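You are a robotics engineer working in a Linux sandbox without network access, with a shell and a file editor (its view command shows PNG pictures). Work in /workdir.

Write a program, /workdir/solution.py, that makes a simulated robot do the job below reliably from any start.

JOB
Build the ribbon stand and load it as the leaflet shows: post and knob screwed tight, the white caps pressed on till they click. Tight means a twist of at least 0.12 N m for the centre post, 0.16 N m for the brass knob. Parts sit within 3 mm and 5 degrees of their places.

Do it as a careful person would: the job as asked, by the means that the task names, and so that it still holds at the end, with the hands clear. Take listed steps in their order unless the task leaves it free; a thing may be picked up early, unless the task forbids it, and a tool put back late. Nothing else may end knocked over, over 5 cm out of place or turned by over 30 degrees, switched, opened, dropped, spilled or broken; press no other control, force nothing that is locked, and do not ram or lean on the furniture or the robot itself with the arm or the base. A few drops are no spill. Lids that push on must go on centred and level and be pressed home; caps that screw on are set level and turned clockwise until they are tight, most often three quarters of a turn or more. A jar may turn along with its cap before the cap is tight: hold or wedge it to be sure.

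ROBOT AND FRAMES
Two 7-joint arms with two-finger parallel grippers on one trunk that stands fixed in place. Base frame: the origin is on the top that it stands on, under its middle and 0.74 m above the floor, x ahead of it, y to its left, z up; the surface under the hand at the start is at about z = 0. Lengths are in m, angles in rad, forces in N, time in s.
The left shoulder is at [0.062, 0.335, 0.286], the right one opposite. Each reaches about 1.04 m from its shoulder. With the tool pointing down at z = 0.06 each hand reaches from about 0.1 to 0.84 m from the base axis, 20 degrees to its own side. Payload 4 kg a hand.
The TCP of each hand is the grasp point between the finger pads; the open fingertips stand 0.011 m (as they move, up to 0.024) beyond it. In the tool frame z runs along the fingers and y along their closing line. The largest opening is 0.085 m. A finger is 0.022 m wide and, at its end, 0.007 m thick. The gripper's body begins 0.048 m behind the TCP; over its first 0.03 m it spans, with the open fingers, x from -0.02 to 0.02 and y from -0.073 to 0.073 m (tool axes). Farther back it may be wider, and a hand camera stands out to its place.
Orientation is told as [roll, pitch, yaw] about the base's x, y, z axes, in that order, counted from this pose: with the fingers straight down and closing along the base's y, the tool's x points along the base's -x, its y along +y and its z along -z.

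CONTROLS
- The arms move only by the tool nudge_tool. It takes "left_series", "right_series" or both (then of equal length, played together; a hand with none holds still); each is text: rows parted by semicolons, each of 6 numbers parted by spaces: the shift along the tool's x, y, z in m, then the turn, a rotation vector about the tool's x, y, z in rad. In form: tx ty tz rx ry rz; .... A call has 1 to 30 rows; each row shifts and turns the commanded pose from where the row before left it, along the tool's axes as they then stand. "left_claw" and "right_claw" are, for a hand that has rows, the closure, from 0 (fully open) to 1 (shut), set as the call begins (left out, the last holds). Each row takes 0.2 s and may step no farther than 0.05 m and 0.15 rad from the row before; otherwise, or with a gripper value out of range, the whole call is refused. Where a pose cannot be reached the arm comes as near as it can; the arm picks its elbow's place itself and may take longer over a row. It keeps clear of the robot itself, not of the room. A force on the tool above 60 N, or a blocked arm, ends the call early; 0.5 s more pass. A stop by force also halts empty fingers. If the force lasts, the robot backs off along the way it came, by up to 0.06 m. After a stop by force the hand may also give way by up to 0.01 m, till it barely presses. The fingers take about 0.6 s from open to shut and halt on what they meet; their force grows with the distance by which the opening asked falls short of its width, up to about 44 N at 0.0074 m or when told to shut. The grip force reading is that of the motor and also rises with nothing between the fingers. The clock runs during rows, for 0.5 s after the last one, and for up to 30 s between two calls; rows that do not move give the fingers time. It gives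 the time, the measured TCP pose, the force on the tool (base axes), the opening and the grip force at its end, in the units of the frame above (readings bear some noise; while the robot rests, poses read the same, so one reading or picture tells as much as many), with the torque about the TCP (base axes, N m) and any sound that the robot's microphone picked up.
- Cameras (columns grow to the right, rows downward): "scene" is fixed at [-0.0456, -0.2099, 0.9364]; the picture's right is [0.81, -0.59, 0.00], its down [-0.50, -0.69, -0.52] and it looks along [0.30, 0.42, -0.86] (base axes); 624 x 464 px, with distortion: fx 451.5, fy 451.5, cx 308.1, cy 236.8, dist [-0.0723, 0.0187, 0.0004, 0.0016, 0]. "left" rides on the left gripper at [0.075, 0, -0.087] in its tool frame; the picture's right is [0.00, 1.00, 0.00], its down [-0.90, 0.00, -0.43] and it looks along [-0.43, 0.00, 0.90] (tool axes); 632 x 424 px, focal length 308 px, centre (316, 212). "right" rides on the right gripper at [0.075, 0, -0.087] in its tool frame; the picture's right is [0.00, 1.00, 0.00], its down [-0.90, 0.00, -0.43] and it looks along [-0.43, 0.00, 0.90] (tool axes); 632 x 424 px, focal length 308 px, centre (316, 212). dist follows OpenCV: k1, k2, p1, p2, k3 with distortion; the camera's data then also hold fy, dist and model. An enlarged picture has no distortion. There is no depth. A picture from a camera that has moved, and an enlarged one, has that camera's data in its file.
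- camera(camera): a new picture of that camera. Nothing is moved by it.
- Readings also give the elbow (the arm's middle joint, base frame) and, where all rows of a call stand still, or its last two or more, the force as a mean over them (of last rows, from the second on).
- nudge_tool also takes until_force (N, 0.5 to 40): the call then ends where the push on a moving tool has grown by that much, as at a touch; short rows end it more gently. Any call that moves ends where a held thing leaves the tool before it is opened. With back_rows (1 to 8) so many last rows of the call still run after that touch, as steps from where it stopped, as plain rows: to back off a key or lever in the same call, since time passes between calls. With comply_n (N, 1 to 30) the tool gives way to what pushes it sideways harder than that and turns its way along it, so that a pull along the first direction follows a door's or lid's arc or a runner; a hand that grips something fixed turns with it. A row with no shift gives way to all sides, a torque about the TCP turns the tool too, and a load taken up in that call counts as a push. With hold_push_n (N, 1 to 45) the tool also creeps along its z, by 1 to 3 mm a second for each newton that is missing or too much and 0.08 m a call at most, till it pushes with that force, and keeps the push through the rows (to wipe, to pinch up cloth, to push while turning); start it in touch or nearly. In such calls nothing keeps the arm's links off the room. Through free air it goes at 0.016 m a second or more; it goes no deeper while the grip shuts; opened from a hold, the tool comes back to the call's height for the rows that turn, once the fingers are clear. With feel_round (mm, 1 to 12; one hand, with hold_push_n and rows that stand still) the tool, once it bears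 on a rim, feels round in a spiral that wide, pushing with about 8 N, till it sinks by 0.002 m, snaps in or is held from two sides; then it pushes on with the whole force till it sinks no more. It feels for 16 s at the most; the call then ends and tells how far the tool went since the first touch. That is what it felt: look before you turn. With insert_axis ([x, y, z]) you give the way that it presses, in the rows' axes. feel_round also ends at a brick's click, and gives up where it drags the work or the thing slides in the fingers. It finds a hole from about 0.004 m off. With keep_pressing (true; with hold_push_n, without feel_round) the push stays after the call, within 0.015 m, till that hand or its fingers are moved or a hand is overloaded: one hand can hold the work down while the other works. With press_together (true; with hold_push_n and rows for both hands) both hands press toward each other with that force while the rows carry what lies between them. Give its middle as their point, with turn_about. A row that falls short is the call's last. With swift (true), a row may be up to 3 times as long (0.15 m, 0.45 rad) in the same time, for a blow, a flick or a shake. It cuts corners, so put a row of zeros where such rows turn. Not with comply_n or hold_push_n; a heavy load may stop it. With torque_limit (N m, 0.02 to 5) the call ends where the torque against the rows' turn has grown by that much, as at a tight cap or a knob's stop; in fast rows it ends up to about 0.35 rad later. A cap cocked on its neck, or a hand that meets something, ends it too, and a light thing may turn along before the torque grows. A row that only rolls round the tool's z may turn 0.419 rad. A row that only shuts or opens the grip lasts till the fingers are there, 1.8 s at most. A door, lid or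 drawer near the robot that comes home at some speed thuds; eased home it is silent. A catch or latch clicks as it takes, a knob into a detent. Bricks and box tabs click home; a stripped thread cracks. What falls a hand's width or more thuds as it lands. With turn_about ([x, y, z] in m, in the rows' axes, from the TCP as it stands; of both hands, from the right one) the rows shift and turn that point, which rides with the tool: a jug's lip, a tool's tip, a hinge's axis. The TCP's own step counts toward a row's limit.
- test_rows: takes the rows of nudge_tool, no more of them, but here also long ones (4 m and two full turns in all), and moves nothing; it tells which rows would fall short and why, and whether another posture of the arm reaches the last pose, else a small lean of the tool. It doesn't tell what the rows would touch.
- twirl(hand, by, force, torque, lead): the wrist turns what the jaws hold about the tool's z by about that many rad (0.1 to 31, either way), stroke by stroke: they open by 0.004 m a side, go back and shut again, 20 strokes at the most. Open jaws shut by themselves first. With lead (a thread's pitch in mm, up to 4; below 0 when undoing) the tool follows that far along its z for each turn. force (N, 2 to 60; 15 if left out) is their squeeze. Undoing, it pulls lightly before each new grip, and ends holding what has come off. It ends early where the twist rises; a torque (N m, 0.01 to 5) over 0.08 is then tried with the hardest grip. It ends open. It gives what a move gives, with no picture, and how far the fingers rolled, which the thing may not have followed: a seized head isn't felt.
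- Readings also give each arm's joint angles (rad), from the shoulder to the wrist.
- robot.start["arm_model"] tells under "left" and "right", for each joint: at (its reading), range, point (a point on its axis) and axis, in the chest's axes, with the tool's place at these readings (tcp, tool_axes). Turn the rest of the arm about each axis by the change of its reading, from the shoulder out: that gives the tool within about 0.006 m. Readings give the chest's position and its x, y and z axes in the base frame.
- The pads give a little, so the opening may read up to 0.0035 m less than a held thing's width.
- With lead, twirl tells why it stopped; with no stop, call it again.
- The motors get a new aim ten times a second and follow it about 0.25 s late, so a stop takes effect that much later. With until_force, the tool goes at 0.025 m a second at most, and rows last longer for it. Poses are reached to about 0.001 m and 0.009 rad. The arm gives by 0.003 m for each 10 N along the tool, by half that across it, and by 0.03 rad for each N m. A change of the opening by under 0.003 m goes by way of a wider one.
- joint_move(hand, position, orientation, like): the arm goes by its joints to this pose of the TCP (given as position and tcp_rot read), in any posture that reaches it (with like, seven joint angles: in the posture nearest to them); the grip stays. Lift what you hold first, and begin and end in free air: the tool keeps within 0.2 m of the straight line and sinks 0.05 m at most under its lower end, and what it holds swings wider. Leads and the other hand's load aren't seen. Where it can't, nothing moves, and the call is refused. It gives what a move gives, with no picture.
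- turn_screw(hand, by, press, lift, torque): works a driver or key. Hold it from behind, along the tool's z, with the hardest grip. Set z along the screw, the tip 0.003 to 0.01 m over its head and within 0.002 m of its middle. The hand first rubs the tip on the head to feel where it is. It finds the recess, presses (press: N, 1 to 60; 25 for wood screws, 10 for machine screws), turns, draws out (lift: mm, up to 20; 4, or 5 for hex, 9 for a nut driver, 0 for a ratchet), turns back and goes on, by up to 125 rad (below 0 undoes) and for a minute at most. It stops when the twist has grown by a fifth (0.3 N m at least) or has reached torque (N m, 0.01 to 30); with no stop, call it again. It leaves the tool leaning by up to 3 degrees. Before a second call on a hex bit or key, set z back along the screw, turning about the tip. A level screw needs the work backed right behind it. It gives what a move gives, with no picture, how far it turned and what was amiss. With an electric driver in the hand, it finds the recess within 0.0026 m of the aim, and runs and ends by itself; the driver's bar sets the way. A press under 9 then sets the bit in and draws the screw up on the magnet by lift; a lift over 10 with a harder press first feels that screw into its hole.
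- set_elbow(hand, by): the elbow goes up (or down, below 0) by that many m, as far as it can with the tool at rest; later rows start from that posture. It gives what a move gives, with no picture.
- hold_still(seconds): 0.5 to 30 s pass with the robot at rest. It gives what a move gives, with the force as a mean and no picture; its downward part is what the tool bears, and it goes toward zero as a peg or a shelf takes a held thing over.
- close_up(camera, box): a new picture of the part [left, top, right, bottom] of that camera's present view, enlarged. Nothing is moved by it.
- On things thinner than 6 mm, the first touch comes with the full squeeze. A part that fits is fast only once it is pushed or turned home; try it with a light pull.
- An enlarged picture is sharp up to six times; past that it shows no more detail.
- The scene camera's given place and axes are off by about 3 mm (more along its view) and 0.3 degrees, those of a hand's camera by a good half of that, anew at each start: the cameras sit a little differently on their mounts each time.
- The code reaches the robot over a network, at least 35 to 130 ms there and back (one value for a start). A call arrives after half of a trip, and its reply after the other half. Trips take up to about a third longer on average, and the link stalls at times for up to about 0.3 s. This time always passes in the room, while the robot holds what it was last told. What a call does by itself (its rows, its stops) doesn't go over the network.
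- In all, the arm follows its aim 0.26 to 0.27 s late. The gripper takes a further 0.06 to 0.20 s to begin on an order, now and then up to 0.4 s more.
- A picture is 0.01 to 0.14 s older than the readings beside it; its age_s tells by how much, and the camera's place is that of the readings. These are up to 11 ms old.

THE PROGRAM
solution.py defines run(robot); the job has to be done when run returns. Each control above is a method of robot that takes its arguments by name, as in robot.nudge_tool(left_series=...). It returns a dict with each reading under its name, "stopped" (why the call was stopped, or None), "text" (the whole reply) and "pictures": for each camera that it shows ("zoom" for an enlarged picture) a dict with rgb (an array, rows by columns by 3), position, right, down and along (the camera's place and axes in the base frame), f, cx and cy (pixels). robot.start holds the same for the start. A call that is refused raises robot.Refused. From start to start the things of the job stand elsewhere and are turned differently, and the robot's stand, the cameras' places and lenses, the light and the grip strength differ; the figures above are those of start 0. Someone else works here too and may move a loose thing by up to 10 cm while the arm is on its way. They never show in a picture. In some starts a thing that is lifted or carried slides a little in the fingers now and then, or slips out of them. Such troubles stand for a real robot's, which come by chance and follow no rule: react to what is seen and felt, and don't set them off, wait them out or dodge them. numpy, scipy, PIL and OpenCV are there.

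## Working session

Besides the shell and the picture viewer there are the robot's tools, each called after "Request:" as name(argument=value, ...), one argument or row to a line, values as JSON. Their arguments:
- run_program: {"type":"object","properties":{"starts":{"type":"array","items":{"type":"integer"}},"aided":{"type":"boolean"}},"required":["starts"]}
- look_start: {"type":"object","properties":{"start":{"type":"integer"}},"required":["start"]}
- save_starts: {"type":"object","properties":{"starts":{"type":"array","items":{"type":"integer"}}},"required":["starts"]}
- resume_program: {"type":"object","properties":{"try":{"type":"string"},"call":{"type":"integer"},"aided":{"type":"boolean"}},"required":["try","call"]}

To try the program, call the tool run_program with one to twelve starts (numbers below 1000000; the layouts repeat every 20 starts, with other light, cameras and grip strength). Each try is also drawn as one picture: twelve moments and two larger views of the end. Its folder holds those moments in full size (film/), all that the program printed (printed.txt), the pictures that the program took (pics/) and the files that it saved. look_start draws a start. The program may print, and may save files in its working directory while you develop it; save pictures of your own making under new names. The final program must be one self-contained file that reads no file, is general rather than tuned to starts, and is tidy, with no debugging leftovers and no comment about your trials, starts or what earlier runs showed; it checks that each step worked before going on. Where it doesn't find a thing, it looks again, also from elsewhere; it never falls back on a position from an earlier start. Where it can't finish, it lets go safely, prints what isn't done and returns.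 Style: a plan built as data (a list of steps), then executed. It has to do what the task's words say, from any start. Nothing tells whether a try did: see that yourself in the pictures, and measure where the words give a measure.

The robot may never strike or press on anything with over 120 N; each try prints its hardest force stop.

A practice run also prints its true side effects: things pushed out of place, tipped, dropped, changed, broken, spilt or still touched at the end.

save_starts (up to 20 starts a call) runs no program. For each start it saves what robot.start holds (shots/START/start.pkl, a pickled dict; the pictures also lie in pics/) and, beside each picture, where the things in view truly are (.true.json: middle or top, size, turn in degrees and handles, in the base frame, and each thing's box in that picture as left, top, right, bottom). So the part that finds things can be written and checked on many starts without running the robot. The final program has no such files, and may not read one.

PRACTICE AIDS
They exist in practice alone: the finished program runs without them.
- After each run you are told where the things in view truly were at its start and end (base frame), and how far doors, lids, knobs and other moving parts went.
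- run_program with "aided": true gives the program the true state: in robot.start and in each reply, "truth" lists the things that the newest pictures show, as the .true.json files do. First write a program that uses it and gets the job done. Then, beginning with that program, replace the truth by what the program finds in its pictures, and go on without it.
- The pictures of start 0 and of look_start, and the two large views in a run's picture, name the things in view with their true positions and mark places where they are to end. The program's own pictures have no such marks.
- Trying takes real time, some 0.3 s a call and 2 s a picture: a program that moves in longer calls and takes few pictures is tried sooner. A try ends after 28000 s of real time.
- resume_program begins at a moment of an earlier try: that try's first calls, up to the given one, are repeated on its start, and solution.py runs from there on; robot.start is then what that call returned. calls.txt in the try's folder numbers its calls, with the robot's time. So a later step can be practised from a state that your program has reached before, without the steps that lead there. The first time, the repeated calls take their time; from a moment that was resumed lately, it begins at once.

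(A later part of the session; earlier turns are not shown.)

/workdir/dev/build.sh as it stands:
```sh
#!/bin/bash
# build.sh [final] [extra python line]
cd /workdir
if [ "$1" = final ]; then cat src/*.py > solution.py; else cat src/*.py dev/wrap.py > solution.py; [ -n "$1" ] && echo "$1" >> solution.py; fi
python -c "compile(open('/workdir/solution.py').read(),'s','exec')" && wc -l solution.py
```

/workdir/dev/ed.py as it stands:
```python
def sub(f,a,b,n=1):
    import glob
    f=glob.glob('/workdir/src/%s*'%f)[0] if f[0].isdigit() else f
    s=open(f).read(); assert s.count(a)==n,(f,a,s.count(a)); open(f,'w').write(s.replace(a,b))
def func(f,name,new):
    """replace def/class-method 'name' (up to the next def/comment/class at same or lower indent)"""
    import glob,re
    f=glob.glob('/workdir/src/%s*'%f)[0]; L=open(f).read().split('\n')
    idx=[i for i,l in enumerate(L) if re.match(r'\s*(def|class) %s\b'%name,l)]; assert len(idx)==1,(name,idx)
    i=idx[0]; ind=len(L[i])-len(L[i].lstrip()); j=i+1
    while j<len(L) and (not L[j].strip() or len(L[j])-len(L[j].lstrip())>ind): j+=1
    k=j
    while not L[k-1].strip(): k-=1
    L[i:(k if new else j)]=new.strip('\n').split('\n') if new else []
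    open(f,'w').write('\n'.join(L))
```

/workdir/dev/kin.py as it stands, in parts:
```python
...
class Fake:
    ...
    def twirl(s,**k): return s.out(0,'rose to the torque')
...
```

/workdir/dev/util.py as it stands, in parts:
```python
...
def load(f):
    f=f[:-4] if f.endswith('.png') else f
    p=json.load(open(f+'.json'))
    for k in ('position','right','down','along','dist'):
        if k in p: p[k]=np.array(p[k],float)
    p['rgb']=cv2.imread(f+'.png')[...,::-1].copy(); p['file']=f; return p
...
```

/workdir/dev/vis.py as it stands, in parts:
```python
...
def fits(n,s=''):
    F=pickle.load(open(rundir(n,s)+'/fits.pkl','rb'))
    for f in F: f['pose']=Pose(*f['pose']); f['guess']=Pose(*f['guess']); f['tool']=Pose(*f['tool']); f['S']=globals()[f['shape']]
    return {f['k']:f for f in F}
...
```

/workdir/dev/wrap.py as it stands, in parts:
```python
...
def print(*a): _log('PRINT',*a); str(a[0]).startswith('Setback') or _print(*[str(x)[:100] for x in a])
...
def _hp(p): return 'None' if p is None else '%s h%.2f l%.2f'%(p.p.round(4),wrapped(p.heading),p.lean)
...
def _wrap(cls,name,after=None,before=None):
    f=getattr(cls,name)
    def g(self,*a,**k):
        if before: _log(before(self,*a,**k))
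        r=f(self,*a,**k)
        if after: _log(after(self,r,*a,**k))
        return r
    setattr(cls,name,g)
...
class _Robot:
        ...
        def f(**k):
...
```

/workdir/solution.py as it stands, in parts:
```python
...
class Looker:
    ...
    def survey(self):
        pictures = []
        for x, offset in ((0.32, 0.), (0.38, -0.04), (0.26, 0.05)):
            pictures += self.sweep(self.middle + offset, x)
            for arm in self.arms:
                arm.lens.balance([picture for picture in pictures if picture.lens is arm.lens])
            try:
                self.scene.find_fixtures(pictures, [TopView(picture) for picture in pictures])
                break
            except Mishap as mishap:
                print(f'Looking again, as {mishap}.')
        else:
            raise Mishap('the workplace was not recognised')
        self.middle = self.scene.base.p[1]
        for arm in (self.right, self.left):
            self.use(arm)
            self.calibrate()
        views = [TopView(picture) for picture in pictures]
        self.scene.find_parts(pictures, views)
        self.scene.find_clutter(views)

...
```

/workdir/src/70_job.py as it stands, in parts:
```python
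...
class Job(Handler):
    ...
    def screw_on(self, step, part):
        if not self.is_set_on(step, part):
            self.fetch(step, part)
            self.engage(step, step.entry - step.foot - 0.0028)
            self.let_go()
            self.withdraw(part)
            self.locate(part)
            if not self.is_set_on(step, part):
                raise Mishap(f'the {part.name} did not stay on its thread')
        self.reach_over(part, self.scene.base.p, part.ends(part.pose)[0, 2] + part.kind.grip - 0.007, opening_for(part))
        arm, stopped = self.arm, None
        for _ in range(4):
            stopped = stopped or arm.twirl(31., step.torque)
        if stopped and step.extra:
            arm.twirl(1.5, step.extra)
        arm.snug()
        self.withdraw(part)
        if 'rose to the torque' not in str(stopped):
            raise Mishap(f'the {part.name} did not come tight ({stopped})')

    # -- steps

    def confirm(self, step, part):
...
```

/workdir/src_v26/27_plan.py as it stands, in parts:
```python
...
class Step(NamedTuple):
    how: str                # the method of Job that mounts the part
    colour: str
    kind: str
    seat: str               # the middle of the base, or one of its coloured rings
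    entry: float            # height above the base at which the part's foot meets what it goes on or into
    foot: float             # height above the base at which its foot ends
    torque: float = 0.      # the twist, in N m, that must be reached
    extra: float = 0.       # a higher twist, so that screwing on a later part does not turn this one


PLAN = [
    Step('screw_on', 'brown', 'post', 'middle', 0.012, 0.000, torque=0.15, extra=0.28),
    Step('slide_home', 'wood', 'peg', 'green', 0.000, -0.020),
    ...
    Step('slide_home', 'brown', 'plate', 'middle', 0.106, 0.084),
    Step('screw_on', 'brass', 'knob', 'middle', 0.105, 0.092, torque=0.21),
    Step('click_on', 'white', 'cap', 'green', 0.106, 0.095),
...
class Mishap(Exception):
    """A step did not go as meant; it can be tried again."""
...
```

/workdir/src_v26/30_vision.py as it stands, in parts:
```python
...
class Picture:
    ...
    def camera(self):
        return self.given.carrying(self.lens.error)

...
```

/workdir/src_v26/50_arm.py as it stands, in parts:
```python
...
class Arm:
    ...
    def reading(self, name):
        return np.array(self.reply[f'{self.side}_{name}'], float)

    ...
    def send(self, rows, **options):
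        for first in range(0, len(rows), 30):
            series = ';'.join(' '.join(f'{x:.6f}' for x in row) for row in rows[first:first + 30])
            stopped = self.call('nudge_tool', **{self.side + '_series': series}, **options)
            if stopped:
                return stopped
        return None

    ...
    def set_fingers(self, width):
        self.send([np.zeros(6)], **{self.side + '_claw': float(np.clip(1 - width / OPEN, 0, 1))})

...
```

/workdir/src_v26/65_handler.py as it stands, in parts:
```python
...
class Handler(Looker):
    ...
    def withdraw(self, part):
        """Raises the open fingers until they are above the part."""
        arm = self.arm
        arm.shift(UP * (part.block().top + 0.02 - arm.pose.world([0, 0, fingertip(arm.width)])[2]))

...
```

```bash
cd /workdir && cat > /tmp/e.py <<'EOF'
exec(open('/workdir/dev/ed.py').read())
sub('27',"    extra: float = 0.       # a higher twist, so that screwing on a later part does not turn this one",
"    snug: float = 0.        # by how much it may then be turned further, to the end of its thread")
sub('27',"torque=0.15, extra=0.28","torque=0.15, snug=0.34")
sub('27',"torque=0.21)","torque=0.21, snug=0.16)")
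func('50','snug','''
    def snug(self, by):
        """Gives what is between the open fingers a last, slow turn, as twirl may end with a slight turn back."""
        width = self.width
        self.set_fingers(0.)
        self.send([[0, 0, 0, 0, 0, 0.02]] * round(by / 0.02), torque_limit=0.32)
        self.set_fingers(width)
''')
sub('70',"""        if stopped and step.extra:
            arm.twirl(1.5, step.extra)
        arm.snug()
        self.withdraw(part)
        if 'rose to the torque' not in str(stopped):
            raise Mishap(f'the {part.name} did not come tight ({stopped})')
""","""        if 'rose to the torque' not in str(stopped):
            raise Mishap(f'the {part.name} did not come tight ({stopped})')
        arm.snug(step.snug)
        self.withdraw(part)
""")
EOF
python /tmp/e.py; grep -n "extra" src/*; cat >> dev/wrap.py <<'EOF'
def _yaws():
    return [(t['name'][-5:],t['yaw'],t['centre'][:2]) for t in _S.get('truth') or [] if any(k in t['name'] for k in('post','knob','plate'))]
def _peek(a):
    if _S.get('truth'): a.robot.camera(camera=a.side)
    return 'SNUG %s %s M%s'%(_yaws(),_hp(a.pose),a.reading('moment'))
_wrap(Arm,'snug',lambda s,r,*a:_peek(s),lambda s,*a:_peek(s))
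EOF
dev/build.sh "_LAST=1"; grep -h "fingers 0.000" runs/030_start*/log.txt -m1 | cut -c1-70; ls -d runs/030*
```

```text
1833 solution.py
  99  207.4     fingers 0.000 -> 0.0217 30.6 N F[ 0.  -0.2 -0.3] [0.42
 102  230.2     fingers 0.000 -> 0.0220 30.7 N F[-0.4 -0.4  1. ] [0.41
  99  204.4     fingers 0.000 -> 0.0219 28.5 N F[0.1 0.1 0.7] [0.4201 
 143  312.0     fingers 0.000 -> 0.0222 34.6 N F[ 0.   0.3 -0.1] [0.37
  98  208.4     fingers 0.000 -> 0.0221 25.9 N F[-0.8  0.2 -0.4] [0.42
  95  205.7     fingers 0.000 -> 0.0220 26.2 N F[0.4 0.5 1.1] [0.42   
 103  238.5     fingers 0.000 -> 0.0217 35.4 N F[-0.5  0.2 -0.2] [0.42
  99  191.0     fingers 0.000 -> 0.0222 25.2 N F[-1.1  0.2  0.2] [0.41
runs/030_start200
runs/030_start206
runs/030_start209
runs/030_start210
runs/030_start212
runs/030_start213
runs/030_start215
runs/030_start219
```

Request:
run_program(
  starts=[219,212,213,209],
  aided=true,
)

```text
start 219: the program ran to its end; ended at 367 s after 144 calls; force stops 0; side effects: none; picture: runs/031_start219/film.png
truly, at the start (base frame, m): stand peg middle [0.42, 0.57, 0.076], turned -90.0 degrees; stand peg middle [0.42, 0.52, 0.076], turned -90.0 degrees; stand peg middle [0.42, 0.47, 0.076], turned -90.0 degrees; ribbon spool middle [0.175, 0.072, 0.017], turned -164.0 degrees; ribbon spool middle [0.416, -0.076, 0.02], turned -90.0 degrees; ribbon spool middle [0.242, -0.1, 0.02], turned -38.0 degrees; tape roll middle [0.343, 0.082, 0.02], turned 26.0 degrees; tape roll middle [0.171, 0.322, 0.016], turned 1.0 degrees; tape roll middle [0.474, -0.18, 0.013], turned 140.0 degrees; twine bobbin middle [0.457, 0.046, 0.02], turned 58.0 degrees; twine bobbin middle [0.33, -0.093, 0.02], turned 139.0 degrees; twine bobbin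 middle [0.507, -0.09, 0.013], turned 98.0 degrees; top plate middle [0.289, 0.532, 0.027], turned -80.0 degrees; centre post middle [0.42, 0.415, 0.066], turned -90.0 degrees; peg cap middle [0.137, 0.536, 0.01], turned -28.0 degrees; peg cap middle [0.515, 0.345, 0.01], turned 42.0 degrees
truly, at the end (base frame, m): stand peg middle [0.42, 0.57, 0.076], turned -90.0 degrees; stand peg middle [0.42, 0.52, 0.076], turned -90.0 degrees; stand peg middle [0.42, 0.47, 0.076], turned -90.0 degrees; ribbon spool middle [0.175, 0.072, 0.017], turned -164.0 degrees; ribbon spool middle [0.416, -0.076, 0.02], turned -90.0 degrees; ribbon spool middle [0.242, -0.1, 0.02], turned -38.0 degrees; tape roll middle [0.343, 0.082, 0.02], turned 26.0 degrees; tape roll middle [0.17, 0.322, 0.016], turned 1.0 degrees; tape roll middle [0.474, -0.18, 0.013], turned 140.0 degrees; twine bobbin middle [0.457, 0.046, 0.02], turned 58.0 degrees; twine bobbin middle [0.33, -0.093, 0.02], turned 139.0 degrees; twine bobbin middle [0.507, -0.09, 0.013], turned 98.0 degrees; top plate middle [0.289, 0.532, 0.027], turned -80.0 degrees; centre post middle [0.315, 0.25, 0.086], turned -88.0 degrees; peg cap middle [0.137, 0.536, 0.01], turned -28.0 degrees; peg cap middle [0.515, 0.345, 0.01], turned 42.0 degrees

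start 212: the program ran to its end; ended at 415 s after 144 calls; force stops 0; side effects: none; picture: runs/031_start212/film.png
truly, at the start (base frame, m): stand peg middle [0.42, 0.57, 0.076], turned -90.0 degrees; stand peg middle [0.42, 0.52, 0.076], turned -90.0 degrees; stand peg middle [0.42, 0.47, 0.076], turned -90.0 degrees; ribbon spool middle [0.172, 0.084, 0.017], turned -88.0 degrees; ribbon spool middle [0.139, 0.166, 0.013], turned -120.0 degrees; tape roll middle [0.41, 0.097, 0.02], turned 163.0 degrees; tape roll middle [0.297, 0.045, 0.02], turned -50.0 degrees; tape roll middle [0.209, -0.011, 0.02], turned 48.0 degrees; twine bobbin middle [0.369, -0.197, 0.013], turned -91.0 degrees; twine bobbin middle [0.552, -0.082, 0.013], turned 44.0 degrees; twine bobbin middle [0.498, -0.19, 0.013], turned 113.0 degrees; top plate middle [0.289, 0.532, 0.027], turned -80.0 degrees; centre post middle [0.42, 0.415, 0.066], turned -90.0 degrees; peg cap middle [0.541, 0.548, 0.01], turned 114.0 degrees; peg cap middle [0.137, 0.422, 0.01], turned -52.0 degrees; peg cap middle [0.23, 0.11, 0.017], turned 3.0 degrees
truly, at the end (base frame, m): stand peg middle [0.42, 0.57, 0.076], turned -90.0 degrees; stand peg middle [0.42, 0.52, 0.076], turned -90.0 degrees; stand peg middle [0.42, 0.47, 0.076], turned -90.0 degrees; ribbon spool middle [0.172, 0.084, 0.017], turned -88.0 degrees; ribbon spool middle [0.184, -0.112, 0.018], turned 26.0 degrees; ribbon spool middle [0.139, 0.166, 0.013], turned -120.0 degrees; tape roll middle [0.41, 0.097, 0.02], turned 163.0 degrees; tape roll middle [0.297, 0.045, 0.02], turned -50.0 degrees; tape roll middle [0.209, -0.011, 0.02], turned 48.0 degrees; twine bobbin middle [0.369, -0.197, 0.013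], turned -91.0 degrees; twine bobbin middle [0.552, -0.082, 0.013], turned 44.0 degrees; twine bobbin middle [0.498, -0.19, 0.013], turned 113.0 degrees; top plate middle [0.289, 0.532, 0.027], turned -80.0 degrees; centre post middle [0.315, 0.25, 0.086], turned -89.0 degrees; peg cap middle [0.541, 0.548, 0.01], turned 114.0 degrees; peg cap middle [0.137, 0.422, 0.01], turned -52.0 degrees

start 213: the program ran to its end; ended at 376 s after 135 calls; force stops 0; side effects: none; picture: runs/031_start213/film.png
truly, at the start (base frame, m): stand peg middle [0.42, 0.27, 0.076], turned -90.0 degrees; stand peg middle [0.42, 0.22, 0.076], turned -90.0 degrees; stand peg middle [0.42, 0.17, 0.076], turned -90.0 degrees; ribbon spool middle [0.473, -0.49, 0.013], turned 83.0 degrees; ribbon spool middle [0.182, -0.367, 0.018], turned -78.0 degrees; ribbon spool middle [0.114, -0.183, 0.013], turned -90.0 degrees; tape roll middle [0.547, -0.283, 0.013], turned -80.0 degrees; tape roll middle [0.388, -0.308, 0.02], turned -177.0 degrees; tape roll middle [0.428, -0.219, 0.02], turned 12.0 degrees; twine bobbin middle [0.273, -0.475, 0.013], turned 72.0 degrees; twine bobbin middle [0.182, -0.291, 0.017], turned 151.0 degrees; twine bobbin middle [0.434, -0.375, 0.02], turned 113.0 degrees; top plate middle [0.289, 0.232, 0.027], turned -80.0 degrees; centre post middle [0.42, 0.115, 0.066], turned -90.0 degrees; peg cap middle [0.304, 0.104, 0.017], turned 38.0 degrees; peg cap middle [0.185, 0.027, 0.01], turned -172.0 degrees
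truly, at the end (base frame, m): stand peg middle [0.42, 0.22, 0.076], turned -90.0 degrees; stand peg middle [0.42, 0.17, 0.076], turned -90.0 degrees; ribbon spool middle [0.473, -0.49, 0.013], turned 83.0 degrees; ribbon spool middle [0.182, -0.367, 0.018], turned -78.0 degrees; ribbon spool middle [0.114, -0.183, 0.013], turned -90.0 degrees; tape roll middle [0.547, -0.283, 0.013], turned -80.0 degrees; tape roll middle [0.388, -0.308, 0.02], turned -177.0 degrees; tape roll middle [0.428, -0.219, 0.02], turned 12.0 degrees; twine bobbin middle [0.273, -0.475, 0.013], turned 72.0 degrees; twine bobbin middle [0.182, -0.291, 0.017], turned 151.0 degrees; twine bobbin middle [0.434, -0.375, 0.02], turned 113.0 degrees; top plate middle [0.289, 0.232, 0.027], turned -80.0 degrees; centre post middle [0.315, -0.05, 0.086], turned -120.0 degrees; peg cap middle [0.304, 0.104, 0.017], turned 37.0 degrees; peg cap middle [0.185, 0.027, 0.01], turned -172.0 degrees; peg cap middle [0.117, 0.18, 0.01], turned 132.0 degrees

start 209: the program ran to its end; ended at 394 s after 143 calls; force stops 0; side effects: none; picture: runs/031_start209/film.png
truly, at the start (base frame, m): stand peg middle [0.42, 0.47, 0.076], turned -90.0 degrees; stand peg middle [0.42, 0.42, 0.076], turned -90.0 degrees; stand peg middle [0.42, 0.37, 0.076], turned -90.0 degrees; ribbon spool middle [0.33, -0.092, 0.02], turned -90.0 degrees; ribbon spool middle [0.443, -0.177, 0.02], turned -139.0 degrees; ribbon spool middle [0.452, 0.171, 0.02], turned -90.0 degrees; tape roll middle [0.216, -0.018, 0.02], turned -99.0 degrees; tape roll middle [0.33, -0.008, 0.02], turned -90.0 degrees; tape roll middle [0.458, -0.273, 0.013], turned -150.0 degrees; twine bobbin middle [0.095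, -0.173, 0.013], turned 123.0 degrees; twine bobbin middle [0.35, -0.173, 0.02], turned 13.0 degrees; twine bobbin middle [0.438, -0.038, 0.02], turned -46.0 degrees; top plate middle [0.289, 0.432, 0.027], turned -80.0 degrees; centre post middle [0.42, 0.315, 0.066], turned -90.0 degrees; peg cap middle [0.177, 0.066, 0.01], turned 87.0 degrees; peg cap middle [0.529, 0.39, 0.01], turned -54.0 degrees
truly, at the end (base frame, m): stand peg middle [0.42, 0.47, 0.076], turned -90.0 degrees; stand peg middle [0.42, 0.42, 0.076], turned -90.0 degrees; stand peg middle [0.42, 0.37, 0.076], turned -90.0 degrees; ribbon spool middle [0.33, -0.092, 0.02], turned -90.0 degrees; ribbon spool middle [0.443, -0.177, 0.02], turned -139.0 degrees; ribbon spool middle [0.452, 0.171, 0.02], turned -90.0 degrees; tape roll middle [0.216, -0.018, 0.02], turned -99.0 degrees; tape roll middle [0.33, -0.008, 0.02], turned -90.0 degrees; tape roll middle [0.458, -0.273, 0.013], turned -150.0 degrees; twine bobbin middle [0.095, -0.173, 0.013], turned 123.0 degrees; twine bobbin middle [0.35, -0.173, 0.02], turned 13.0 degrees; twine bobbin middle [0.438, -0.038, 0.02], turned -46.0 degrees; top plate middle [0.289, 0.432, 0.027], turned -80.0 degrees; centre post middle [0.315, 0.15, 0.086], turned -90.0 degrees; peg cap middle [0.177, 0.066, 0.01], turned 87.0 degrees; peg cap middle [0.529, 0.39, 0.01], turned -54.0 degrees
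```

```bash
cd /workdir && for s in 219 212 213 209; do echo "# $s"; grep -E "TWIRL|SNUG|STOPPED" runs/031_start$s/log.txt | cut -c1-230; python - <<EOF
import pickle
F=pickle.load(open('runs/031_start$s/fits.pkl','rb'))
print([(f['k'],[(t['yaw'],t['centre'][2]) for t in f['truth'] if 'post' in t['name']]) for f in F if f['shape']=='POST' and 'inspect' in f['who']])
EOF
done
```

```text
# 219
 125  293.4 TWIRL {'hand': 'left', 'by': 31.0, 'force': 20.0, 'torque': 0.15, 'lead': 1.25} 16.93 6 [0.315, 0.2501, 0.1054] [0.002, -0.01, -1.561]
 126  344.2 STOPPED twirl the twist at the wrist rose to the torque asked for
 126  344.2 TWIRL {'hand': 'left', 'by': 31.0, 'force': 20.0, 'torque': 0.15, 'lead': 1.25} 7.854 5 [0.3155, 0.2501, 0.104] [-0.007, -0.004, 0.796]
 127  344.2 SNUG [('plate', -80.0, [0.289, 0.532]), (' post', -78.0, [0.315, 0.25])] [0.3155 0.2501 0.104 ] h-2.35 l-0.00 M[ 0.    0.04 -0.01]
 131  351.0 SNUG [('plate', -80.0, [0.289, 0.532]), (' post', -88.0, [0.315, 0.25])] [0.3147 0.2511 0.104 ] h-2.69 l-0.01 M[ 0.01 -0.03  0.  ]
[(15, [(-90.0, 0.066)]), (16, [(-90.0, 0.066)]), (22, [(-90.0, 0.091)]), (23, [(-90.0, 0.091)]), (24, [(-90.0, 0.091)]), (25, [(-90.0, 0.091)]), (26, [(-90.0, 0.091)]), (27, [(-88.0, 0.086)]), (28, [(-88.0, 0.086)])]
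# 212
 125  340.3 TWIRL {'hand': 'left', 'by': 31.0, 'force': 20.0, 'torque': 0.15, 'lead': 1.25} 17.104 6 [0.3155, 0.2499, 0.1049] [-0.004, -0.003, -1.634]
 126  390.8 STOPPED twirl the twist at the wrist rose to the torque asked for
 126  390.8 TWIRL {'hand': 'left', 'by': 31.0, 'force': 20.0, 'torque': 0.15, 'lead': 1.25} 7.854 5 [0.3147, 0.2499, 0.1033] [0.002, 0.0, 0.948]
 127  390.8 SNUG [('plate', -80.0, [0.289, 0.532]), (' post', -82.0, [0.315, 0.25])] [0.3147 0.2499 0.1033] h-2.19 l0.00 M[-0.03 -0.01 -0.02]
 129  396.9 STOPPED nudge_tool stopped in row 15 (left hand): the torque grew by the amount asked; the commanded pose is now the measured one
 131  398.4 SNUG [('plate', -80.0, [0.289, 0.532]), (' post', -89.0, [0.315, 0.25])] [0.3148 0.25   0.1033] h-2.44 l0.00 M[0.01 0.01 0.02]
[(15, [(-90.0, 0.066)]), (16, [(-90.0, 0.066)]), (22, [(-90.0, 0.091)]), (23, [(-90.0, 0.091)]), (24, [(-89.0, 0.086)]), (25, [(-89.0, 0.086)])]
# 213
 118  303.5 TWIRL {'hand': 'left', 'by': 31.0, 'force': 20.0, 'torque': 0.15, 'lead': 1.25} 16.232 6 [0.3151, -0.0501, 0.1056] [0.0, -0.007, -1.548]
 119  354.6 STOPPED twirl the twist at the wrist rose to the torque asked for
 119  354.6 TWIRL {'hand': 'left', 'by': 31.0, 'force': 20.0, 'torque': 0.15, 'lead': 1.25} 8.744 5 [0.315, -0.0498, 0.1038] [-0.002, 0.005, 0.145]
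 120  354.6 SNUG [(' post', -115.0, [0.315, -0.05]), (' knob', 60.0, [0.212, 0.127])] [ 0.315  -0.0498  0.1038] h-3.00 l0.01 M[0.   0.03 0.02]
 122  361.6 STOPPED nudge_tool stopped in row 16 (left hand): the torque grew by the amount asked; the commanded pose is now the measured one
 124  362.6 SNUG [(' post', -120.0, [0.315, -0.05]), (' knob', 60.0, [0.212, 0.127])] [ 0.3155 -0.0501  0.1037] h3.00 l0.00 M[-0.06  0.03  0.  ]
[(15, [(-90.0, 0.066)]), (16, [(-90.0, 0.066)]), (22, [(-120.0, 0.091)]), (23, [(-120.0, 0.091)]), (24, [(-120.0, 0.086)]), (25, [(-120.0, 0.086)])]
# 209
 125  320.6 TWIRL {'hand': 'left', 'by': 31.0, 'force': 20.0, 'torque': 0.15, 'lead': 1.25} 16.755 6 [0.3146, 0.1496, 0.1064] [0.002, -0.009, -1.627]
 126  371.2 STOPPED twirl the twist at the wrist rose to the torque asked for
 126  371.2 TWIRL {'hand': 'left', 'by': 31.0, 'force': 20.0, 'torque': 0.15, 'lead': 1.25} 7.854 5 [0.3148, 0.1501, 0.1044] [-0.004, 0.002, 0.623]
 127  371.2 SNUG [('plate', -80.0, [0.289, 0.432]), (' post', -83.0, [0.315, 0.15])] [0.3148 0.1501 0.1044] h-2.52 l0.00 M[-0.02  0.    0.03]
 129  377.5 STOPPED nudge_tool stopped in row 12 (left hand): the torque grew by the amount asked; the commanded pose is now the measured one
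 131  378.6 SNUG [('plate', -80.0, [0.289, 0.432]), (' post', -90.0, [0.315, 0.15])] [0.314  0.1497 0.1044] h-2.74 l0.00 M[0.01 0.02 0.  ]
[(15, [(-90.0, 0.066)]), (16, [(-90.0, 0.066)]), (22, [(-90.0, 0.091)]), (23, [(-90.0, 0.091)]), (24, [(-90.0, 0.086)]), (25, [(-90.0, 0.086)])]
```

```bash
cd /workdir && grep -h "fingers 0.000" runs/0*/log.txt -m1 | awk '{print $7}' | sort -n | head -8 | xargs; cat > /tmp/e.py <<'EOF'
exec(open('/workdir/dev/ed.py').read())
sub('27',"snug=0.34","snug=0.44")
sub('70',"""    except Mishap as mishap:
        print(f'Stopping""","""    except (Mishap, robot.Refused) as mishap:
        print(f'Stopping""")
EOF
python /tmp/e.py; dev/build.sh final; python dev/undef.py | grep -v "unused local"; grep -nE "open\(|pickle|truth|print\(" solution.py; rm -rf src_v27; cp -r src src_v27; cp solution.py final_v27.py
```

```text
20.6 21.0 21.1 22.7 22.8 25.2 25.3 25.6
1725 solution.py
unused globals {'run'}
unused methods set()
long lines []
1212:                print(f'Looking again, as {mishap}.')
1696:                print(f'Setback: {mishap}.')
1719:        print('The ribbon stand is built and loaded.')
1721:        print(f'Stopping, as {mishap}. Not mounted: ' + ', '.join(f'{step.colour} {step.kind}' for step in steps) + '.')
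```

Request:
run_program(
  starts=[301,302,303,304,305,307,308,311],
)

```text
start 301: the program ran to its end; ended at 1595 s after 844 calls; force stops 0; side effects: none; picture: runs/032_start301/film.png
truly, at the start (base frame, m): stand peg middle [0.42, 0.57, 0.076], turned -90.0 degrees; stand peg middle [0.42, 0.52, 0.076], turned -90.0 degrees; stand peg middle [0.42, 0.47, 0.076], turned -90.0 degrees; ribbon spool middle [0.393, 0.098, 0.02], turned -153.0 degrees; ribbon spool middle [0.2, -0.071, 0.02], turned -30.0 degrees; ribbon spool middle [0.406, -0.016, 0.02], turned 40.0 degrees; tape roll middle [0.443, -0.194, 0.013], turned 119.0 degrees; tape roll middle [0.175, 0.293, 0.017], turned -33.0 degrees; tape roll middle [0.563, -0.073, 0.013], turned -113.0 degrees; twine bobbin middle [0.091, 0.087, 0.013], turned -115.0 degrees; twine bobbin middle [0.158, 0.014, 0.013], turned 32.0 degrees; twine bobbin middle [0.285, -0.001, 0.02], turned 100.0 degrees; top plate middle [0.289, 0.532, 0.027], turned -80.0 degrees; centre post middle [0.42, 0.415, 0.066], turned -90.0 degrees; peg cap middle [0.296, 0.075, 0.017], turned -169.0 degrees; peg cap middle [0.548, 0.52, 0.01], turned -111.0 degrees
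truly, at the end (base frame, m): stand peg middle [0.287, 0.299, 0.076], turned -57.0 degrees; stand peg middle [0.287, 0.202, 0.076], turned -148.0 degrees; ribbon spool middle [0.37, 0.251, 0.046], turned 177.0 degrees; ribbon spool middle [0.37, 0.251, 0.072], turned -45.0 degrees; ribbon spool middle [0.371, 0.251, 0.098], turned 40.0 degrees; tape roll middle [0.287, 0.297, 0.046], turned 158.0 degrees; tape roll middle [0.287, 0.299, 0.072], turned 21.0 degrees; tape roll middle [0.287, 0.299, 0.098], turned -158.0 degrees; twine bobbin middle [0.286, 0.201, 0.046], turned 162.0 degrees; twine bobbin middle [0.287, 0.201, 0.072], turned -73.0 degrees; twine bobbin middle [0.288, 0.201, 0.098], turned 100.0 degrees; top plate middle [0.329, 0.25, 0.121], turned -91.0 degrees; centre post middle [0.315, 0.25, 0.086], turned -90.0 degrees; peg cap middle [0.371, 0.25, 0.138], turned 155.0 degrees; peg cap middle [0.287, 0.202, 0.138], turned -140.0 degrees; peg cap middle [0.287, 0.299, 0.138], turned -111.0 degrees
Setback: the yellow tape does not sit right.
The ribbon stand is built and loaded.

start 302: the program ran to its end; ended at 1536 s after 835 calls; force stops 0; side effects: none; picture: runs/032_start302/film.png
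truly, at the start (base frame, m): stand peg middle [0.42, 0.27, 0.076], turned -90.0 degrees; stand peg middle [0.42, 0.22, 0.076], turned -90.0 degrees; stand peg middle [0.42, 0.17, 0.076], turned -90.0 degrees; ribbon spool middle [0.349, -0.201, 0.02], turned -80.0 degrees; ribbon spool middle [0.54, -0.275, 0.013], turned -141.0 degrees; ribbon spool middle [0.214, -0.492, 0.013], turned -155.0 degrees; tape roll middle [0.278, -0.317, 0.02], turned -3.0 degrees; tape roll middle [0.405, -0.36, 0.02], turned -25.0 degrees; tape roll middle [0.427, -0.212, 0.02], turned -52.0 degrees; twine bobbin middle [0.309, -0.474, 0.013], turned -40.0 degrees; twine bobbin middle [0.205, -0.314, 0.02], turned -167.0 degrees; twine bobbin middle [0.133, -0.26, 0.013], turned 158.0 degrees; top plate middle [0.289, 0.232, 0.027], turned -80.0 degrees; centre post middle [0.42, 0.115, 0.066], turned -90.0 degrees; peg cap middle [0.2, 0.0, 0.017], turned -89.0 degrees; peg cap middle [0.208, 0.113, 0.017], turned 88.0 degrees
truly, at the end (base frame, m): stand peg middle [0.371, -0.05, 0.076], turned -75.0 degrees; stand peg middle [0.287, -0.001, 0.076], turned -179.0 degrees; stand peg middle [0.286, -0.098, 0.076], turned -121.0 degrees; ribbon spool middle [0.371, -0.05, 0.046], turned -80.0 degrees; ribbon spool middle [0.371, -0.051, 0.072], turned -111.0 degrees; ribbon spool middle [0.371, -0.05, 0.098], turned -155.0 degrees; tape roll middle [0.287, -0.001, 0.046], turned 100.0 degrees; tape roll middle [0.287, -0.001, 0.072], turned -10.0 degrees; tape roll middle [0.287, -0.001, 0.098], turned -7.0 degrees; twine bobbin middle [0.286, -0.097, 0.046], turned 171.0 degrees; twine bobbin middle [0.287, -0.099, 0.072], turned 89.0 degrees; twine bobbin middle [0.287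, -0.099, 0.098], turned 68.0 degrees; top plate middle [0.328, -0.051, 0.121], turned -90.0 degrees; centre post middle [0.315, -0.05, 0.086], turned -90.0 degrees; peg cap middle [0.287, -0.001, 0.138], turned -85.0 degrees; peg cap middle [0.286, -0.098, 0.138], turned 140.0 degrees
Setback: the blue tape slipped out of the fingers.
Setback: the brass knob slipped out of the fingers.
The ribbon stand is built and loaded.

start 303: the program ran to its end; ended at 1697 s after 922 calls; force stops 0; side effects: none; picture: runs/032_start303/film.png
truly, at the start (base frame, m): stand peg middle [0.42, 0.27, 0.076], turned -90.0 degrees; stand peg middle [0.42, 0.22, 0.076], turned -90.0 degrees; stand peg middle [0.42, 0.17, 0.076], turned -90.0 degrees; ribbon spool middle [0.254, -0.495, 0.013], turned -21.0 degrees; ribbon spool middle [0.405, -0.423, 0.02], turned -23.0 degrees; ribbon spool middle [0.431, -0.22, 0.02], turned -31.0 degrees; tape roll middle [0.137, -0.145, 0.013], turned 127.0 degrees; tape roll middle [0.178, -0.034, 0.017], turned -174.0 degrees; tape roll middle [0.316, -0.303, 0.02], turned -35.0 degrees; twine bobbin middle [0.437, -0.326, 0.02], turned -174.0 degrees; twine bobbin middle [0.345, -0.197, 0.02], turned -65.0 degrees; twine bobbin middle [0.588, -0.299, 0.013], turned 100.0 degrees; top plate middle [0.289, 0.232, 0.027], turned -80.0 degrees; centre post middle [0.42, 0.115, 0.066], turned -90.0 degrees; peg cap middle [0.318, 0.081, 0.017], turned 2.0 degrees; peg cap middle [0.53, 0.248, 0.01], turned -103.0 degrees
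truly, at the end (base frame, m): stand peg middle [0.371, -0.05, 0.076], turned -87.0 degrees; ribbon spool middle [0.371, -0.05, 0.046], turned 4.0 degrees; ribbon spool middle [0.371, -0.049, 0.072], turned 14.0 degrees; ribbon spool middle [0.371, -0.049, 0.098], turned -75.0 degrees; tape roll middle [0.288, -0.001, 0.046], turned -133.0 degrees; tape roll middle [0.287, -0.002, 0.072], turned -8.0 degrees; tape roll middle [0.287, -0.002, 0.098], turned 24.0 degrees; twine bobbin middle [0.286, -0.099, 0.046], turned -144.0 degrees; twine bobbin middle [0.287, -0.099, 0.072], turned -80.0 degrees; twine bobbin middle [0.287, -0.099, 0.098], turned -170.0 degrees; top plate middle [0.328, -0.05, 0.121], turned -90.0 degrees; centre post middle [0.315, -0.05, 0.086], turned -90.0 degrees; peg cap middle [0.287, -0.098, 0.138], turned 91.0 degrees; peg cap middle [0.371, -0.05, 0.138], turned -59.0 degrees; peg cap middle [0.287, -0.001, 0.138], turned -114.0 degrees; brass knob middle [0.315, -0.05, 0.137], turned -70.0 degrees
Setback: the pink spool slipped out of the fingers.
Setback: the brass knob slipped out of the fingers.
The ribbon stand is built and loaded.

start 304: the program ran to its end; ended at 1624 s after 821 calls; force stops 0; side effects: none; picture: runs/032_start304/film.png
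truly, at the start (base frame, m): stand peg middle [0.37, 0.32, 0.076], turned -90.0 degrees; stand peg middle [0.37, 0.27, 0.076], turned -90.0 degrees; stand peg middle [0.37, 0.22, 0.076], turned -90.0 degrees; ribbon spool middle [0.081, -0.23, 0.013], turned 118.0 degrees; ribbon spool middle [0.193, -0.329, 0.02], turned -180.0 degrees; ribbon spool middle [0.467, -0.407, 0.013], turned -116.0 degrees; tape roll middle [0.268, -0.402, 0.017], turned -81.0 degrees; tape roll middle [0.181, -0.428, 0.013], turned -151.0 degrees; tape roll middle [0.399, -0.235, 0.02], turned 101.0 degrees; twine bobbin middle [0.131, -0.093, 0.017], turned -177.0 degrees; twine bobbin middle [0.34, -0.328, 0.02], turned 92.0 degrees; twine bobbin middle [0.54, -0.224, 0.013], turned -69.0 degrees; top plate middle [0.239, 0.282, 0.027], turned -80.0 degrees; centre post middle [0.37, 0.165, 0.066], turned -90.0 degrees; peg cap middle [0.452, 0.293, 0.01], turned 132.0 degrees; peg cap middle [0.35, -0.122, 0.017], turned 113.0 degrees
truly, at the end (base frame, m): stand peg middle [0.321, 0.0, 0.076], turned -91.0 degrees; ribbon spool middle [0.321, -0.001, 0.046], turned 103.0 degrees; ribbon spool middle [0.321, 0.0, 0.072], turned 165.0 degrees; ribbon spool middle [0.322, 0.0, 0.098], turned -116.0 degrees; tape roll middle [0.236, 0.048, 0.046], turned -111.0 degrees; tape roll middle [0.237, 0.049, 0.072], turned -17.0 degrees; tape roll middle [0.237, 0.048, 0.098], turned 115.0 degrees; twine bobbin middle [0.236, -0.047, 0.046], turned 92.0 degrees; twine bobbin middle [0.236, -0.048, 0.072], turned -58.0 degrees; twine bobbin middle [0.237, -0.049, 0.098], turned -83.0 degrees; top plate middle [0.279, 0.0, 0.121], turned -90.0 degrees; centre post middle [0.265,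 0.0, 0.086], turned -90.0 degrees; peg cap middle [0.321, 0.0, 0.138], turned 161.0 degrees; peg cap middle [0.237, -0.049, 0.138], turned -172.0 degrees; peg cap middle [0.237, 0.049, 0.138], turned -173.0 degrees; brass knob middle [0.265, 0.0, 0.137], turned 119.0 degrees
The ribbon stand is built and loaded.

start 305: the program ran to its end; ended at 1560 s after 830 calls; force stops 0; side effects: none; picture: runs/032_start305/film.png
truly, at the start (base frame, m): stand peg middle [0.42, 0.27, 0.076], turned -90.0 degrees; stand peg middle [0.42, 0.22, 0.076], turned -90.0 degrees; stand peg middle [0.42, 0.17, 0.076], turned -90.0 degrees; ribbon spool middle [0.445, -0.506, 0.013], turned 62.0 degrees; ribbon spool middle [0.533, -0.456, 0.013], turned 26.0 degrees; ribbon spool middle [0.122, -0.122, 0.013], turned -107.0 degrees; tape roll middle [0.249, -0.449, 0.017], turned 104.0 degrees; tape roll middle [0.422, -0.205, 0.02], turned 140.0 degrees; tape roll middle [0.383, -0.349, 0.02], turned 76.0 degrees; twine bobbin middle [0.526, -0.316, 0.013], turned -166.0 degrees; twine bobbin middle [0.315, -0.318, 0.02], turned 89.0 degrees; twine bobbin middle [0.206, -0.362, 0.02], turned -138.0 degrees; top plate middle [0.289, 0.232, 0.027], turned -80.0 degrees; centre post middle [0.42, 0.115, 0.066], turned -90.0 degrees; peg cap middle [0.506, 0.228, 0.01], turned -10.0 degrees; peg cap middle [0.548, 0.264, 0.01], turned -119.0 degrees
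truly, at the end (base frame, m): stand peg middle [0.371, -0.05, 0.076], turned -43.0 degrees; stand peg middle [0.287, -0.001, 0.076], turned -79.0 degrees; stand peg middle [0.287, -0.099, 0.076], turned -85.0 degrees; ribbon spool middle [0.37, -0.05, 0.046], turned 42.0 degrees; ribbon spool middle [0.371, -0.049, 0.072], turned -34.0 degrees; ribbon spool middle [0.372, -0.049, 0.098], turned -106.0 degrees; tape roll middle [0.287, -0.002, 0.046], turned 116.0 degrees; tape roll middle [0.287, -0.002, 0.072], turned 155.0 degrees; tape roll middle [0.286, -0.002, 0.098], turned 105.0 degrees; twine bobbin middle [0.287, -0.099, 0.046], turned -121.0 degrees; twine bobbin middle [0.287, -0.1, 0.072], turned -107.0 degrees; twine bobbin middle [0.288, -0.098, 0.098], turned 177.0 degrees; top plate middle [0.329, -0.05, 0.121], turned -91.0 degrees; centre post middle [0.315, -0.05, 0.086], turned -90.0 degrees; peg cap middle [0.287, -0.001, 0.138], turned -9.0 degrees; peg cap middle [0.371, -0.05, 0.138], turned -163.0 degrees
Setback: the brown plate slipped out of the fingers.
The ribbon stand is built and loaded.

start 307: the program ran to its end; ended at 2135 s after 1050 calls; force stops 0; side effects: none; picture: runs/032_start307/film.png
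truly, at the start (base frame, m): stand peg middle [0.37, 0.52, 0.076], turned -90.0 degrees; stand peg middle [0.37, 0.47, 0.076], turned -90.0 degrees; stand peg middle [0.37, 0.42, 0.076], turned -90.0 degrees; ribbon spool middle [0.129, -0.04, 0.017], turned -179.0 degrees; ribbon spool middle [0.475, -0.178, 0.013], turned 24.0 degrees; ribbon spool middle [0.031, -0.127, 0.013], turned -96.0 degrees; tape roll middle [0.401, 0.014, 0.02], turned -173.0 degrees; tape roll middle [0.191, -0.157, 0.02], turned -69.0 degrees; tape roll middle [0.075, 0.18, 0.013], turned 88.0 degrees; twine bobbin middle [0.129, 0.081, 0.017], turned 149.0 degrees; twine bobbin middle [0.328, -0.154, 0.02], turned -167.0 degrees; twine bobbin middle [0.262, -0.03, 0.02], turned -10.0 degrees; top plate middle [0.239, 0.482, 0.027], turned -80.0 degrees; centre post middle [0.37, 0.365, 0.066], turned -90.0 degrees; peg cap middle [0.397, 0.065, 0.017], turned -166.0 degrees; peg cap middle [0.373, 0.567, 0.017], turned -180.0 degrees
truly, at the end (base frame, m): stand peg middle [0.321, 0.2, 0.076], turned -56.0 degrees; stand peg middle [0.237, 0.248, 0.076], turned 143.0 degrees; ribbon spool middle [0.322, 0.201, 0.046], turned -178.0 degrees; ribbon spool middle [0.322, 0.2, 0.072], turned -132.0 degrees; ribbon spool middle [0.321, 0.201, 0.098], turned -100.0 degrees; tape roll middle [0.237, 0.249, 0.046], turned 157.0 degrees; tape roll middle [0.237, 0.249, 0.072], turned -39.0 degrees; tape roll middle [0.237, 0.248, 0.098], turned 132.0 degrees; twine bobbin middle [0.237, 0.15, 0.046], turned 75.0 degrees; twine bobbin middle [0.237, 0.152, 0.072], turned -167.0 degrees; twine bobbin middle [0.238, 0.151, 0.098], turned 20.0 degrees; top plate middle [0.28, 0.199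, 0.121], turned -90.0 degrees; centre post middle [0.265, 0.2, 0.086], turned -90.0 degrees; peg cap middle [0.237, 0.248, 0.138], turned 180.0 degrees; peg cap middle [0.322, 0.2, 0.138], turned -122.0 degrees; peg cap middle [0.237, 0.151, 0.139], turned 116.0 degrees
Setback: the teal tape slipped out of the fingers.
The ribbon stand is built and loaded.

start 308: the program ran to its end; ended at 1691 s after 888 calls; force stops 0; side effects: none; picture: runs/032_start308/film.png
truly, at the start (base frame, m): stand peg middle [0.42, 0.47, 0.076], turned -90.0 degrees; stand peg middle [0.42, 0.42, 0.076], turned -90.0 degrees; stand peg middle [0.42, 0.37, 0.076], turned -90.0 degrees; ribbon spool middle [0.504, -0.222, 0.013], turned 106.0 degrees; ribbon spool middle [0.174, 0.004, 0.017], turned -61.0 degrees; ribbon spool middle [0.37, -0.269, 0.013], turned 99.0 degrees; tape roll middle [0.144, -0.22, 0.013], turned 147.0 degrees; tape roll middle [0.168, 0.218, 0.013], turned 91.0 degrees; tape roll middle [0.263, 0.006, 0.02], turned -44.0 degrees; twine bobbin middle [0.445, 0.1, 0.02], turned 12.0 degrees; twine bobbin middle [0.205, -0.079, 0.02], turned -117.0 degrees; twine bobbin middle [0.286, -0.109, 0.02], turned -20.0 degrees; top plate middle [0.289, 0.432, 0.027], turned -80.0 degrees; centre post middle [0.42, 0.315, 0.066], turned -90.0 degrees; peg cap middle [0.559, 0.502, 0.01], turned 64.0 degrees; peg cap middle [0.212, 0.33, 0.017], turned 30.0 degrees
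truly, at the end (base frame, m): stand peg middle [0.371, 0.15, 0.076], turned -90.0 degrees; stand peg middle [0.287, 0.199, 0.076], turned -177.0 degrees; stand peg middle [0.287, 0.102, 0.076], turned -147.0 degrees; ribbon spool middle [0.371, 0.152, 0.046], turned -30.0 degrees; ribbon spool middle [0.371, 0.151, 0.072], turned -59.0 degrees; ribbon spool middle [0.371, 0.151, 0.098], turned 54.0 degrees; tape roll middle [0.287, 0.199, 0.046], turned -138.0 degrees; tape roll middle [0.286, 0.199, 0.072], turned 137.0 degrees; tape roll middle [0.287, 0.199, 0.098], turned -105.0 degrees; twine bobbin middle [0.287, 0.102, 0.046], turned 4.0 degrees; twine bobbin middle [0.288, 0.102, 0.072], turned -102.0 degrees; twine bobbin middle [0.288, 0.101, 0.098], turned -19.0 degrees; top plate middle [0.308, 0.138, 0.121], turned 150.0 degrees; centre post middle [0.315, 0.151, 0.086], turned -120.0 degrees; peg cap middle [0.287, 0.199, 0.138], turned 49.0 degrees; peg cap middle [0.287, 0.102, 0.138], turned 89.0 degrees
The ribbon stand is built and loaded.

start 311: the program ran to its end; ended at 1594 s after 856 calls; force stops 0; side effects: none; picture: runs/032_start311/film.png
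truly, at the start (base frame, m): stand peg middle [0.42, 0.47, 0.076], turned -90.0 degrees; stand peg middle [0.42, 0.42, 0.076], turned -90.0 degrees; stand peg middle [0.42, 0.37, 0.076], turned -90.0 degrees; ribbon spool middle [0.168, -0.025, 0.013], turned -177.0 degrees; ribbon spool middle [0.345, -0.247, 0.017], turned 3.0 degrees; ribbon spool middle [0.244, -0.008, 0.02], turned -90.0 degrees; tape roll middle [0.343, -0.078, 0.02], turned -163.0 degrees; tape roll middle [0.409, -0.161, 0.02], turned 116.0 degrees; tape roll middle [0.328, -0.158, 0.02], turned 54.0 degrees; twine bobbin middle [0.13, -0.135, 0.013], turned 30.0 degrees; twine bobbin middle [0.117, 0.084, 0.013], turned -6.0 degrees; twine bobbin middle [0.569, -0.148, 0.013], turned -127.0 degrees; top plate middle [0.289, 0.432, 0.027], turned -80.0 degrees; centre post middle [0.42, 0.315, 0.066], turned -90.0 degrees; peg cap middle [0.104, 0.245, 0.01], turned -146.0 degrees; peg cap middle [0.524, 0.456, 0.01], turned 26.0 degrees
truly, at the end (base frame, m): stand peg middle [0.371, 0.15, 0.076], turned -91.0 degrees; stand peg middle [0.287, 0.198, 0.076], turned -180.0 degrees; ribbon spool middle [0.37, 0.15, 0.046], turned -178.0 degrees; ribbon spool middle [0.371, 0.15, 0.072], turned -43.0 degrees; ribbon spool middle [0.371, 0.151, 0.098], turned -31.0 degrees; tape roll middle [0.287, 0.199, 0.046], turned -118.0 degrees; tape roll middle [0.287, 0.199, 0.072], turned 130.0 degrees; tape roll middle [0.287, 0.198, 0.098], turned 99.0 degrees; twine bobbin middle [0.286, 0.102, 0.046], turned -13.0 degrees; twine bobbin middle [0.287, 0.102, 0.072], turned -49.0 degrees; twine bobbin middle [0.287, 0.101, 0.098], turned -127.0 degrees; top plate middle [0.329, 0.15,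 0.121], turned -90.0 degrees; centre post middle [0.315, 0.15, 0.086], turned -90.0 degrees; peg cap middle [0.371, 0.15, 0.138], turned -116.0 degrees; peg cap middle [0.287, 0.198, 0.138], turned -4.0 degrees; peg cap middle [0.287, 0.102, 0.138], turned -134.0 degrees
Setback: the brass knob slipped out of the fingers.
The ribbon stand is built and loaded.
```

```bash
cd /workdir; ls runs/032_start307 runs/032_start307/film; ls runs/032_start307/pics | tail -12; tail -45 runs/032_start307/calls.txt | cut -c1-220; for d in runs/032_*; do echo $d $(grep -ci snap $d/calls.txt) $(grep -c twirl $d/calls.txt); done; grep -B3 -A3 "HEARD snap" runs/030_start200/log.txt | cut -c1-170
```

```text
runs/032_start307:
calls.txt
film
film.png
pics
printed.txt
solution.py

runs/032_start307/film:
00_0s.png
01_54s.png
02_92s.png
03_176s.png
04_272s.png
05_489s.png
06_746s.png
07_977s.png
08_1214s.png
09_1497s.png
10_1767s.png
11_2135s.png
980_zoom.json
980_zoom.png
983_zoom.json
983_zoom.png
986_zoom.json
986_zoom.png
991_zoom.json
991_zoom.png
994_zoom.json
994_zoom.png
998_zoom.json
998_zoom.png
1005 2050.0 s close_up
1006 2051.9 s joint_move
1007 2053.7 s joint_move
1008 2054.9 s hold_still
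1009 2055.0 s close_up
1010 2062.3 s joint_move
1011 2063.5 s hold_still
1012 2063.5 s close_up
1013 2068.1 s joint_move
1014 2069.2 s hold_still
1015 2069.3 s close_up
1016 2075.2 s joint_move
1017 2081.0 s joint_move
1018 2086.9 s joint_move
1019 2088.1 s hold_still
1020 2088.1 s close_up
1021 2091.0 s nudge_tool
1022 2098.8 s joint_move
1023 2100.0 s hold_still
1024 2100.1 s close_up
1025 2102.3 s nudge_tool
1026 2103.1 s joint_move
1027 2104.3 s nudge_tool
1028 2105.2 s nudge_tool
1029 2107.1 s joint_move
1030 2108.9 s joint_move
1031 2110.0 s joint_move
1032 2111.2 s hold_still
1033 2111.3 s close_up
1034 2112.5 s hold_still
1035 2112.6 s close_up
1036 2113.9 s joint_move
1037 2117.0 s nudge_tool
1038 2118.0 s nudge_tool
1039 2119.0 s nudge_tool
1040 2120.9 s joint_move
1041 2122.2 s nudge_tool
1042 2123.4 s hold_still
1043 2123.5 s close_up
1044 2125.2 s joint_move
1045 2126.3 s hold_still
1046 2126.4 s close_up
1047 2129.3 s joint_move
1048 2132.2 s joint_move
1049 2135.0 s joint_move
runs/032_start301 0 5
runs/032_start302 0 5
runs/032_start303 0 5
runs/032_start304 0 5
runs/032_start305 0 5
runs/032_start307 0 5
runs/032_start308 0 5
runs/032_start311 0 5
 733 1468.0   fit 170 <genexpr><check_grip CAP [0.2859 0.2024 0.1694] ax[ 0.002 -0.01   1.   ] share 0.34 sup 0.010 d [ 0.7 -3.3  3.2] 
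 733 1468.0  held now [-0.0005 -0.      0.0167] ax[-0.187 -0.    -0.982]
 734 1469.5     settle err [-0.1  0.1 -0.1] rot [2. 1. 0.]
 735 1472.7 HEARD snap
 735 1472.7    lower [0.0209 3.    ] -> True [0.2866 0.1984 0.1538] F[ 1.4 -0.2  1.3] foot [0.2859 0.202  0.128 ]
 736 1473.7     fingers 0.031 -> 0.0306 0.0 N F[-0.6  0.2  0.3] [0.2859 0.1978 0.1536]
 739 1477.6     fingers 0.085 -> 0.0847 0.0 N F[ 1.   1.  -0.5] [0.215  0.1975 0.2126]
--
 773 1539.6   fit 182 <genexpr><check_grip CAP [0.2858 0.2998 0.168 ] ax[ 0.006 -0.002  1.   ] share 0.41 sup 0.021 d [ 6.3 -6.   1. ] 
 773 1539.6  held now [-0.002  -0.      0.0257] ax[ 0.189 -0.001 -0.982]
 774 1541.0     settle err [ 0.2 -0.1 -0.5] rot [-2.  2. -0.]
 775 1544.2 HEARD snap
 775 1544.2    lower [0.0205 3.    ] -> True [0.2847 0.3012 0.1629] F[-0.7 -0.8  0. ] foot [0.2867 0.2992 0.1278]
 776 1545.8     fingers 0.031 -> 0.0312 0.1 N F[-0.2  0.4  0.1] [0.2846 0.301  0.164 ]
 779 1549.9     fingers 0.085 -> 0.0848 0.1 N F[0.5 0.5 0.3] [0.3272 0.3569 0.2123]
--
 812 1599.2   fit 192 <genexpr><check_grip CAP [0.3699 0.2502 0.1678] ax[ 0.003 -0.001  1.   ] share 0.36 sup 0.012 d [ 3.3 -3.7  0.6] 
 812 1599.2  held now [ 0.0013 -0.0001  0.0201] ax[-0.331  0.002 -0.944]
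 813 1600.5     settle err [-0.1  0.4  0.2] rot [-1.  1.  0.]
 814 1604.0 HEARD snap
 814 1604.0    lower [0.0212 3.    ] -> True [0.3733 0.2462 0.1566] F[-0.2 -0.5 -0.3] foot [0.3698 0.2503 0.1277]
 815 1605.0     fingers 0.031 -> 0.0308 0.0 N F[-0.6  0.  -0.1] [0.374  0.2456 0.1564]
 818 1609.4     fingers 0.085 -> 0.0851 0.0 N F[-0.6 -0.5 -0.1] [0.3108 0.2117 0.2124]
```

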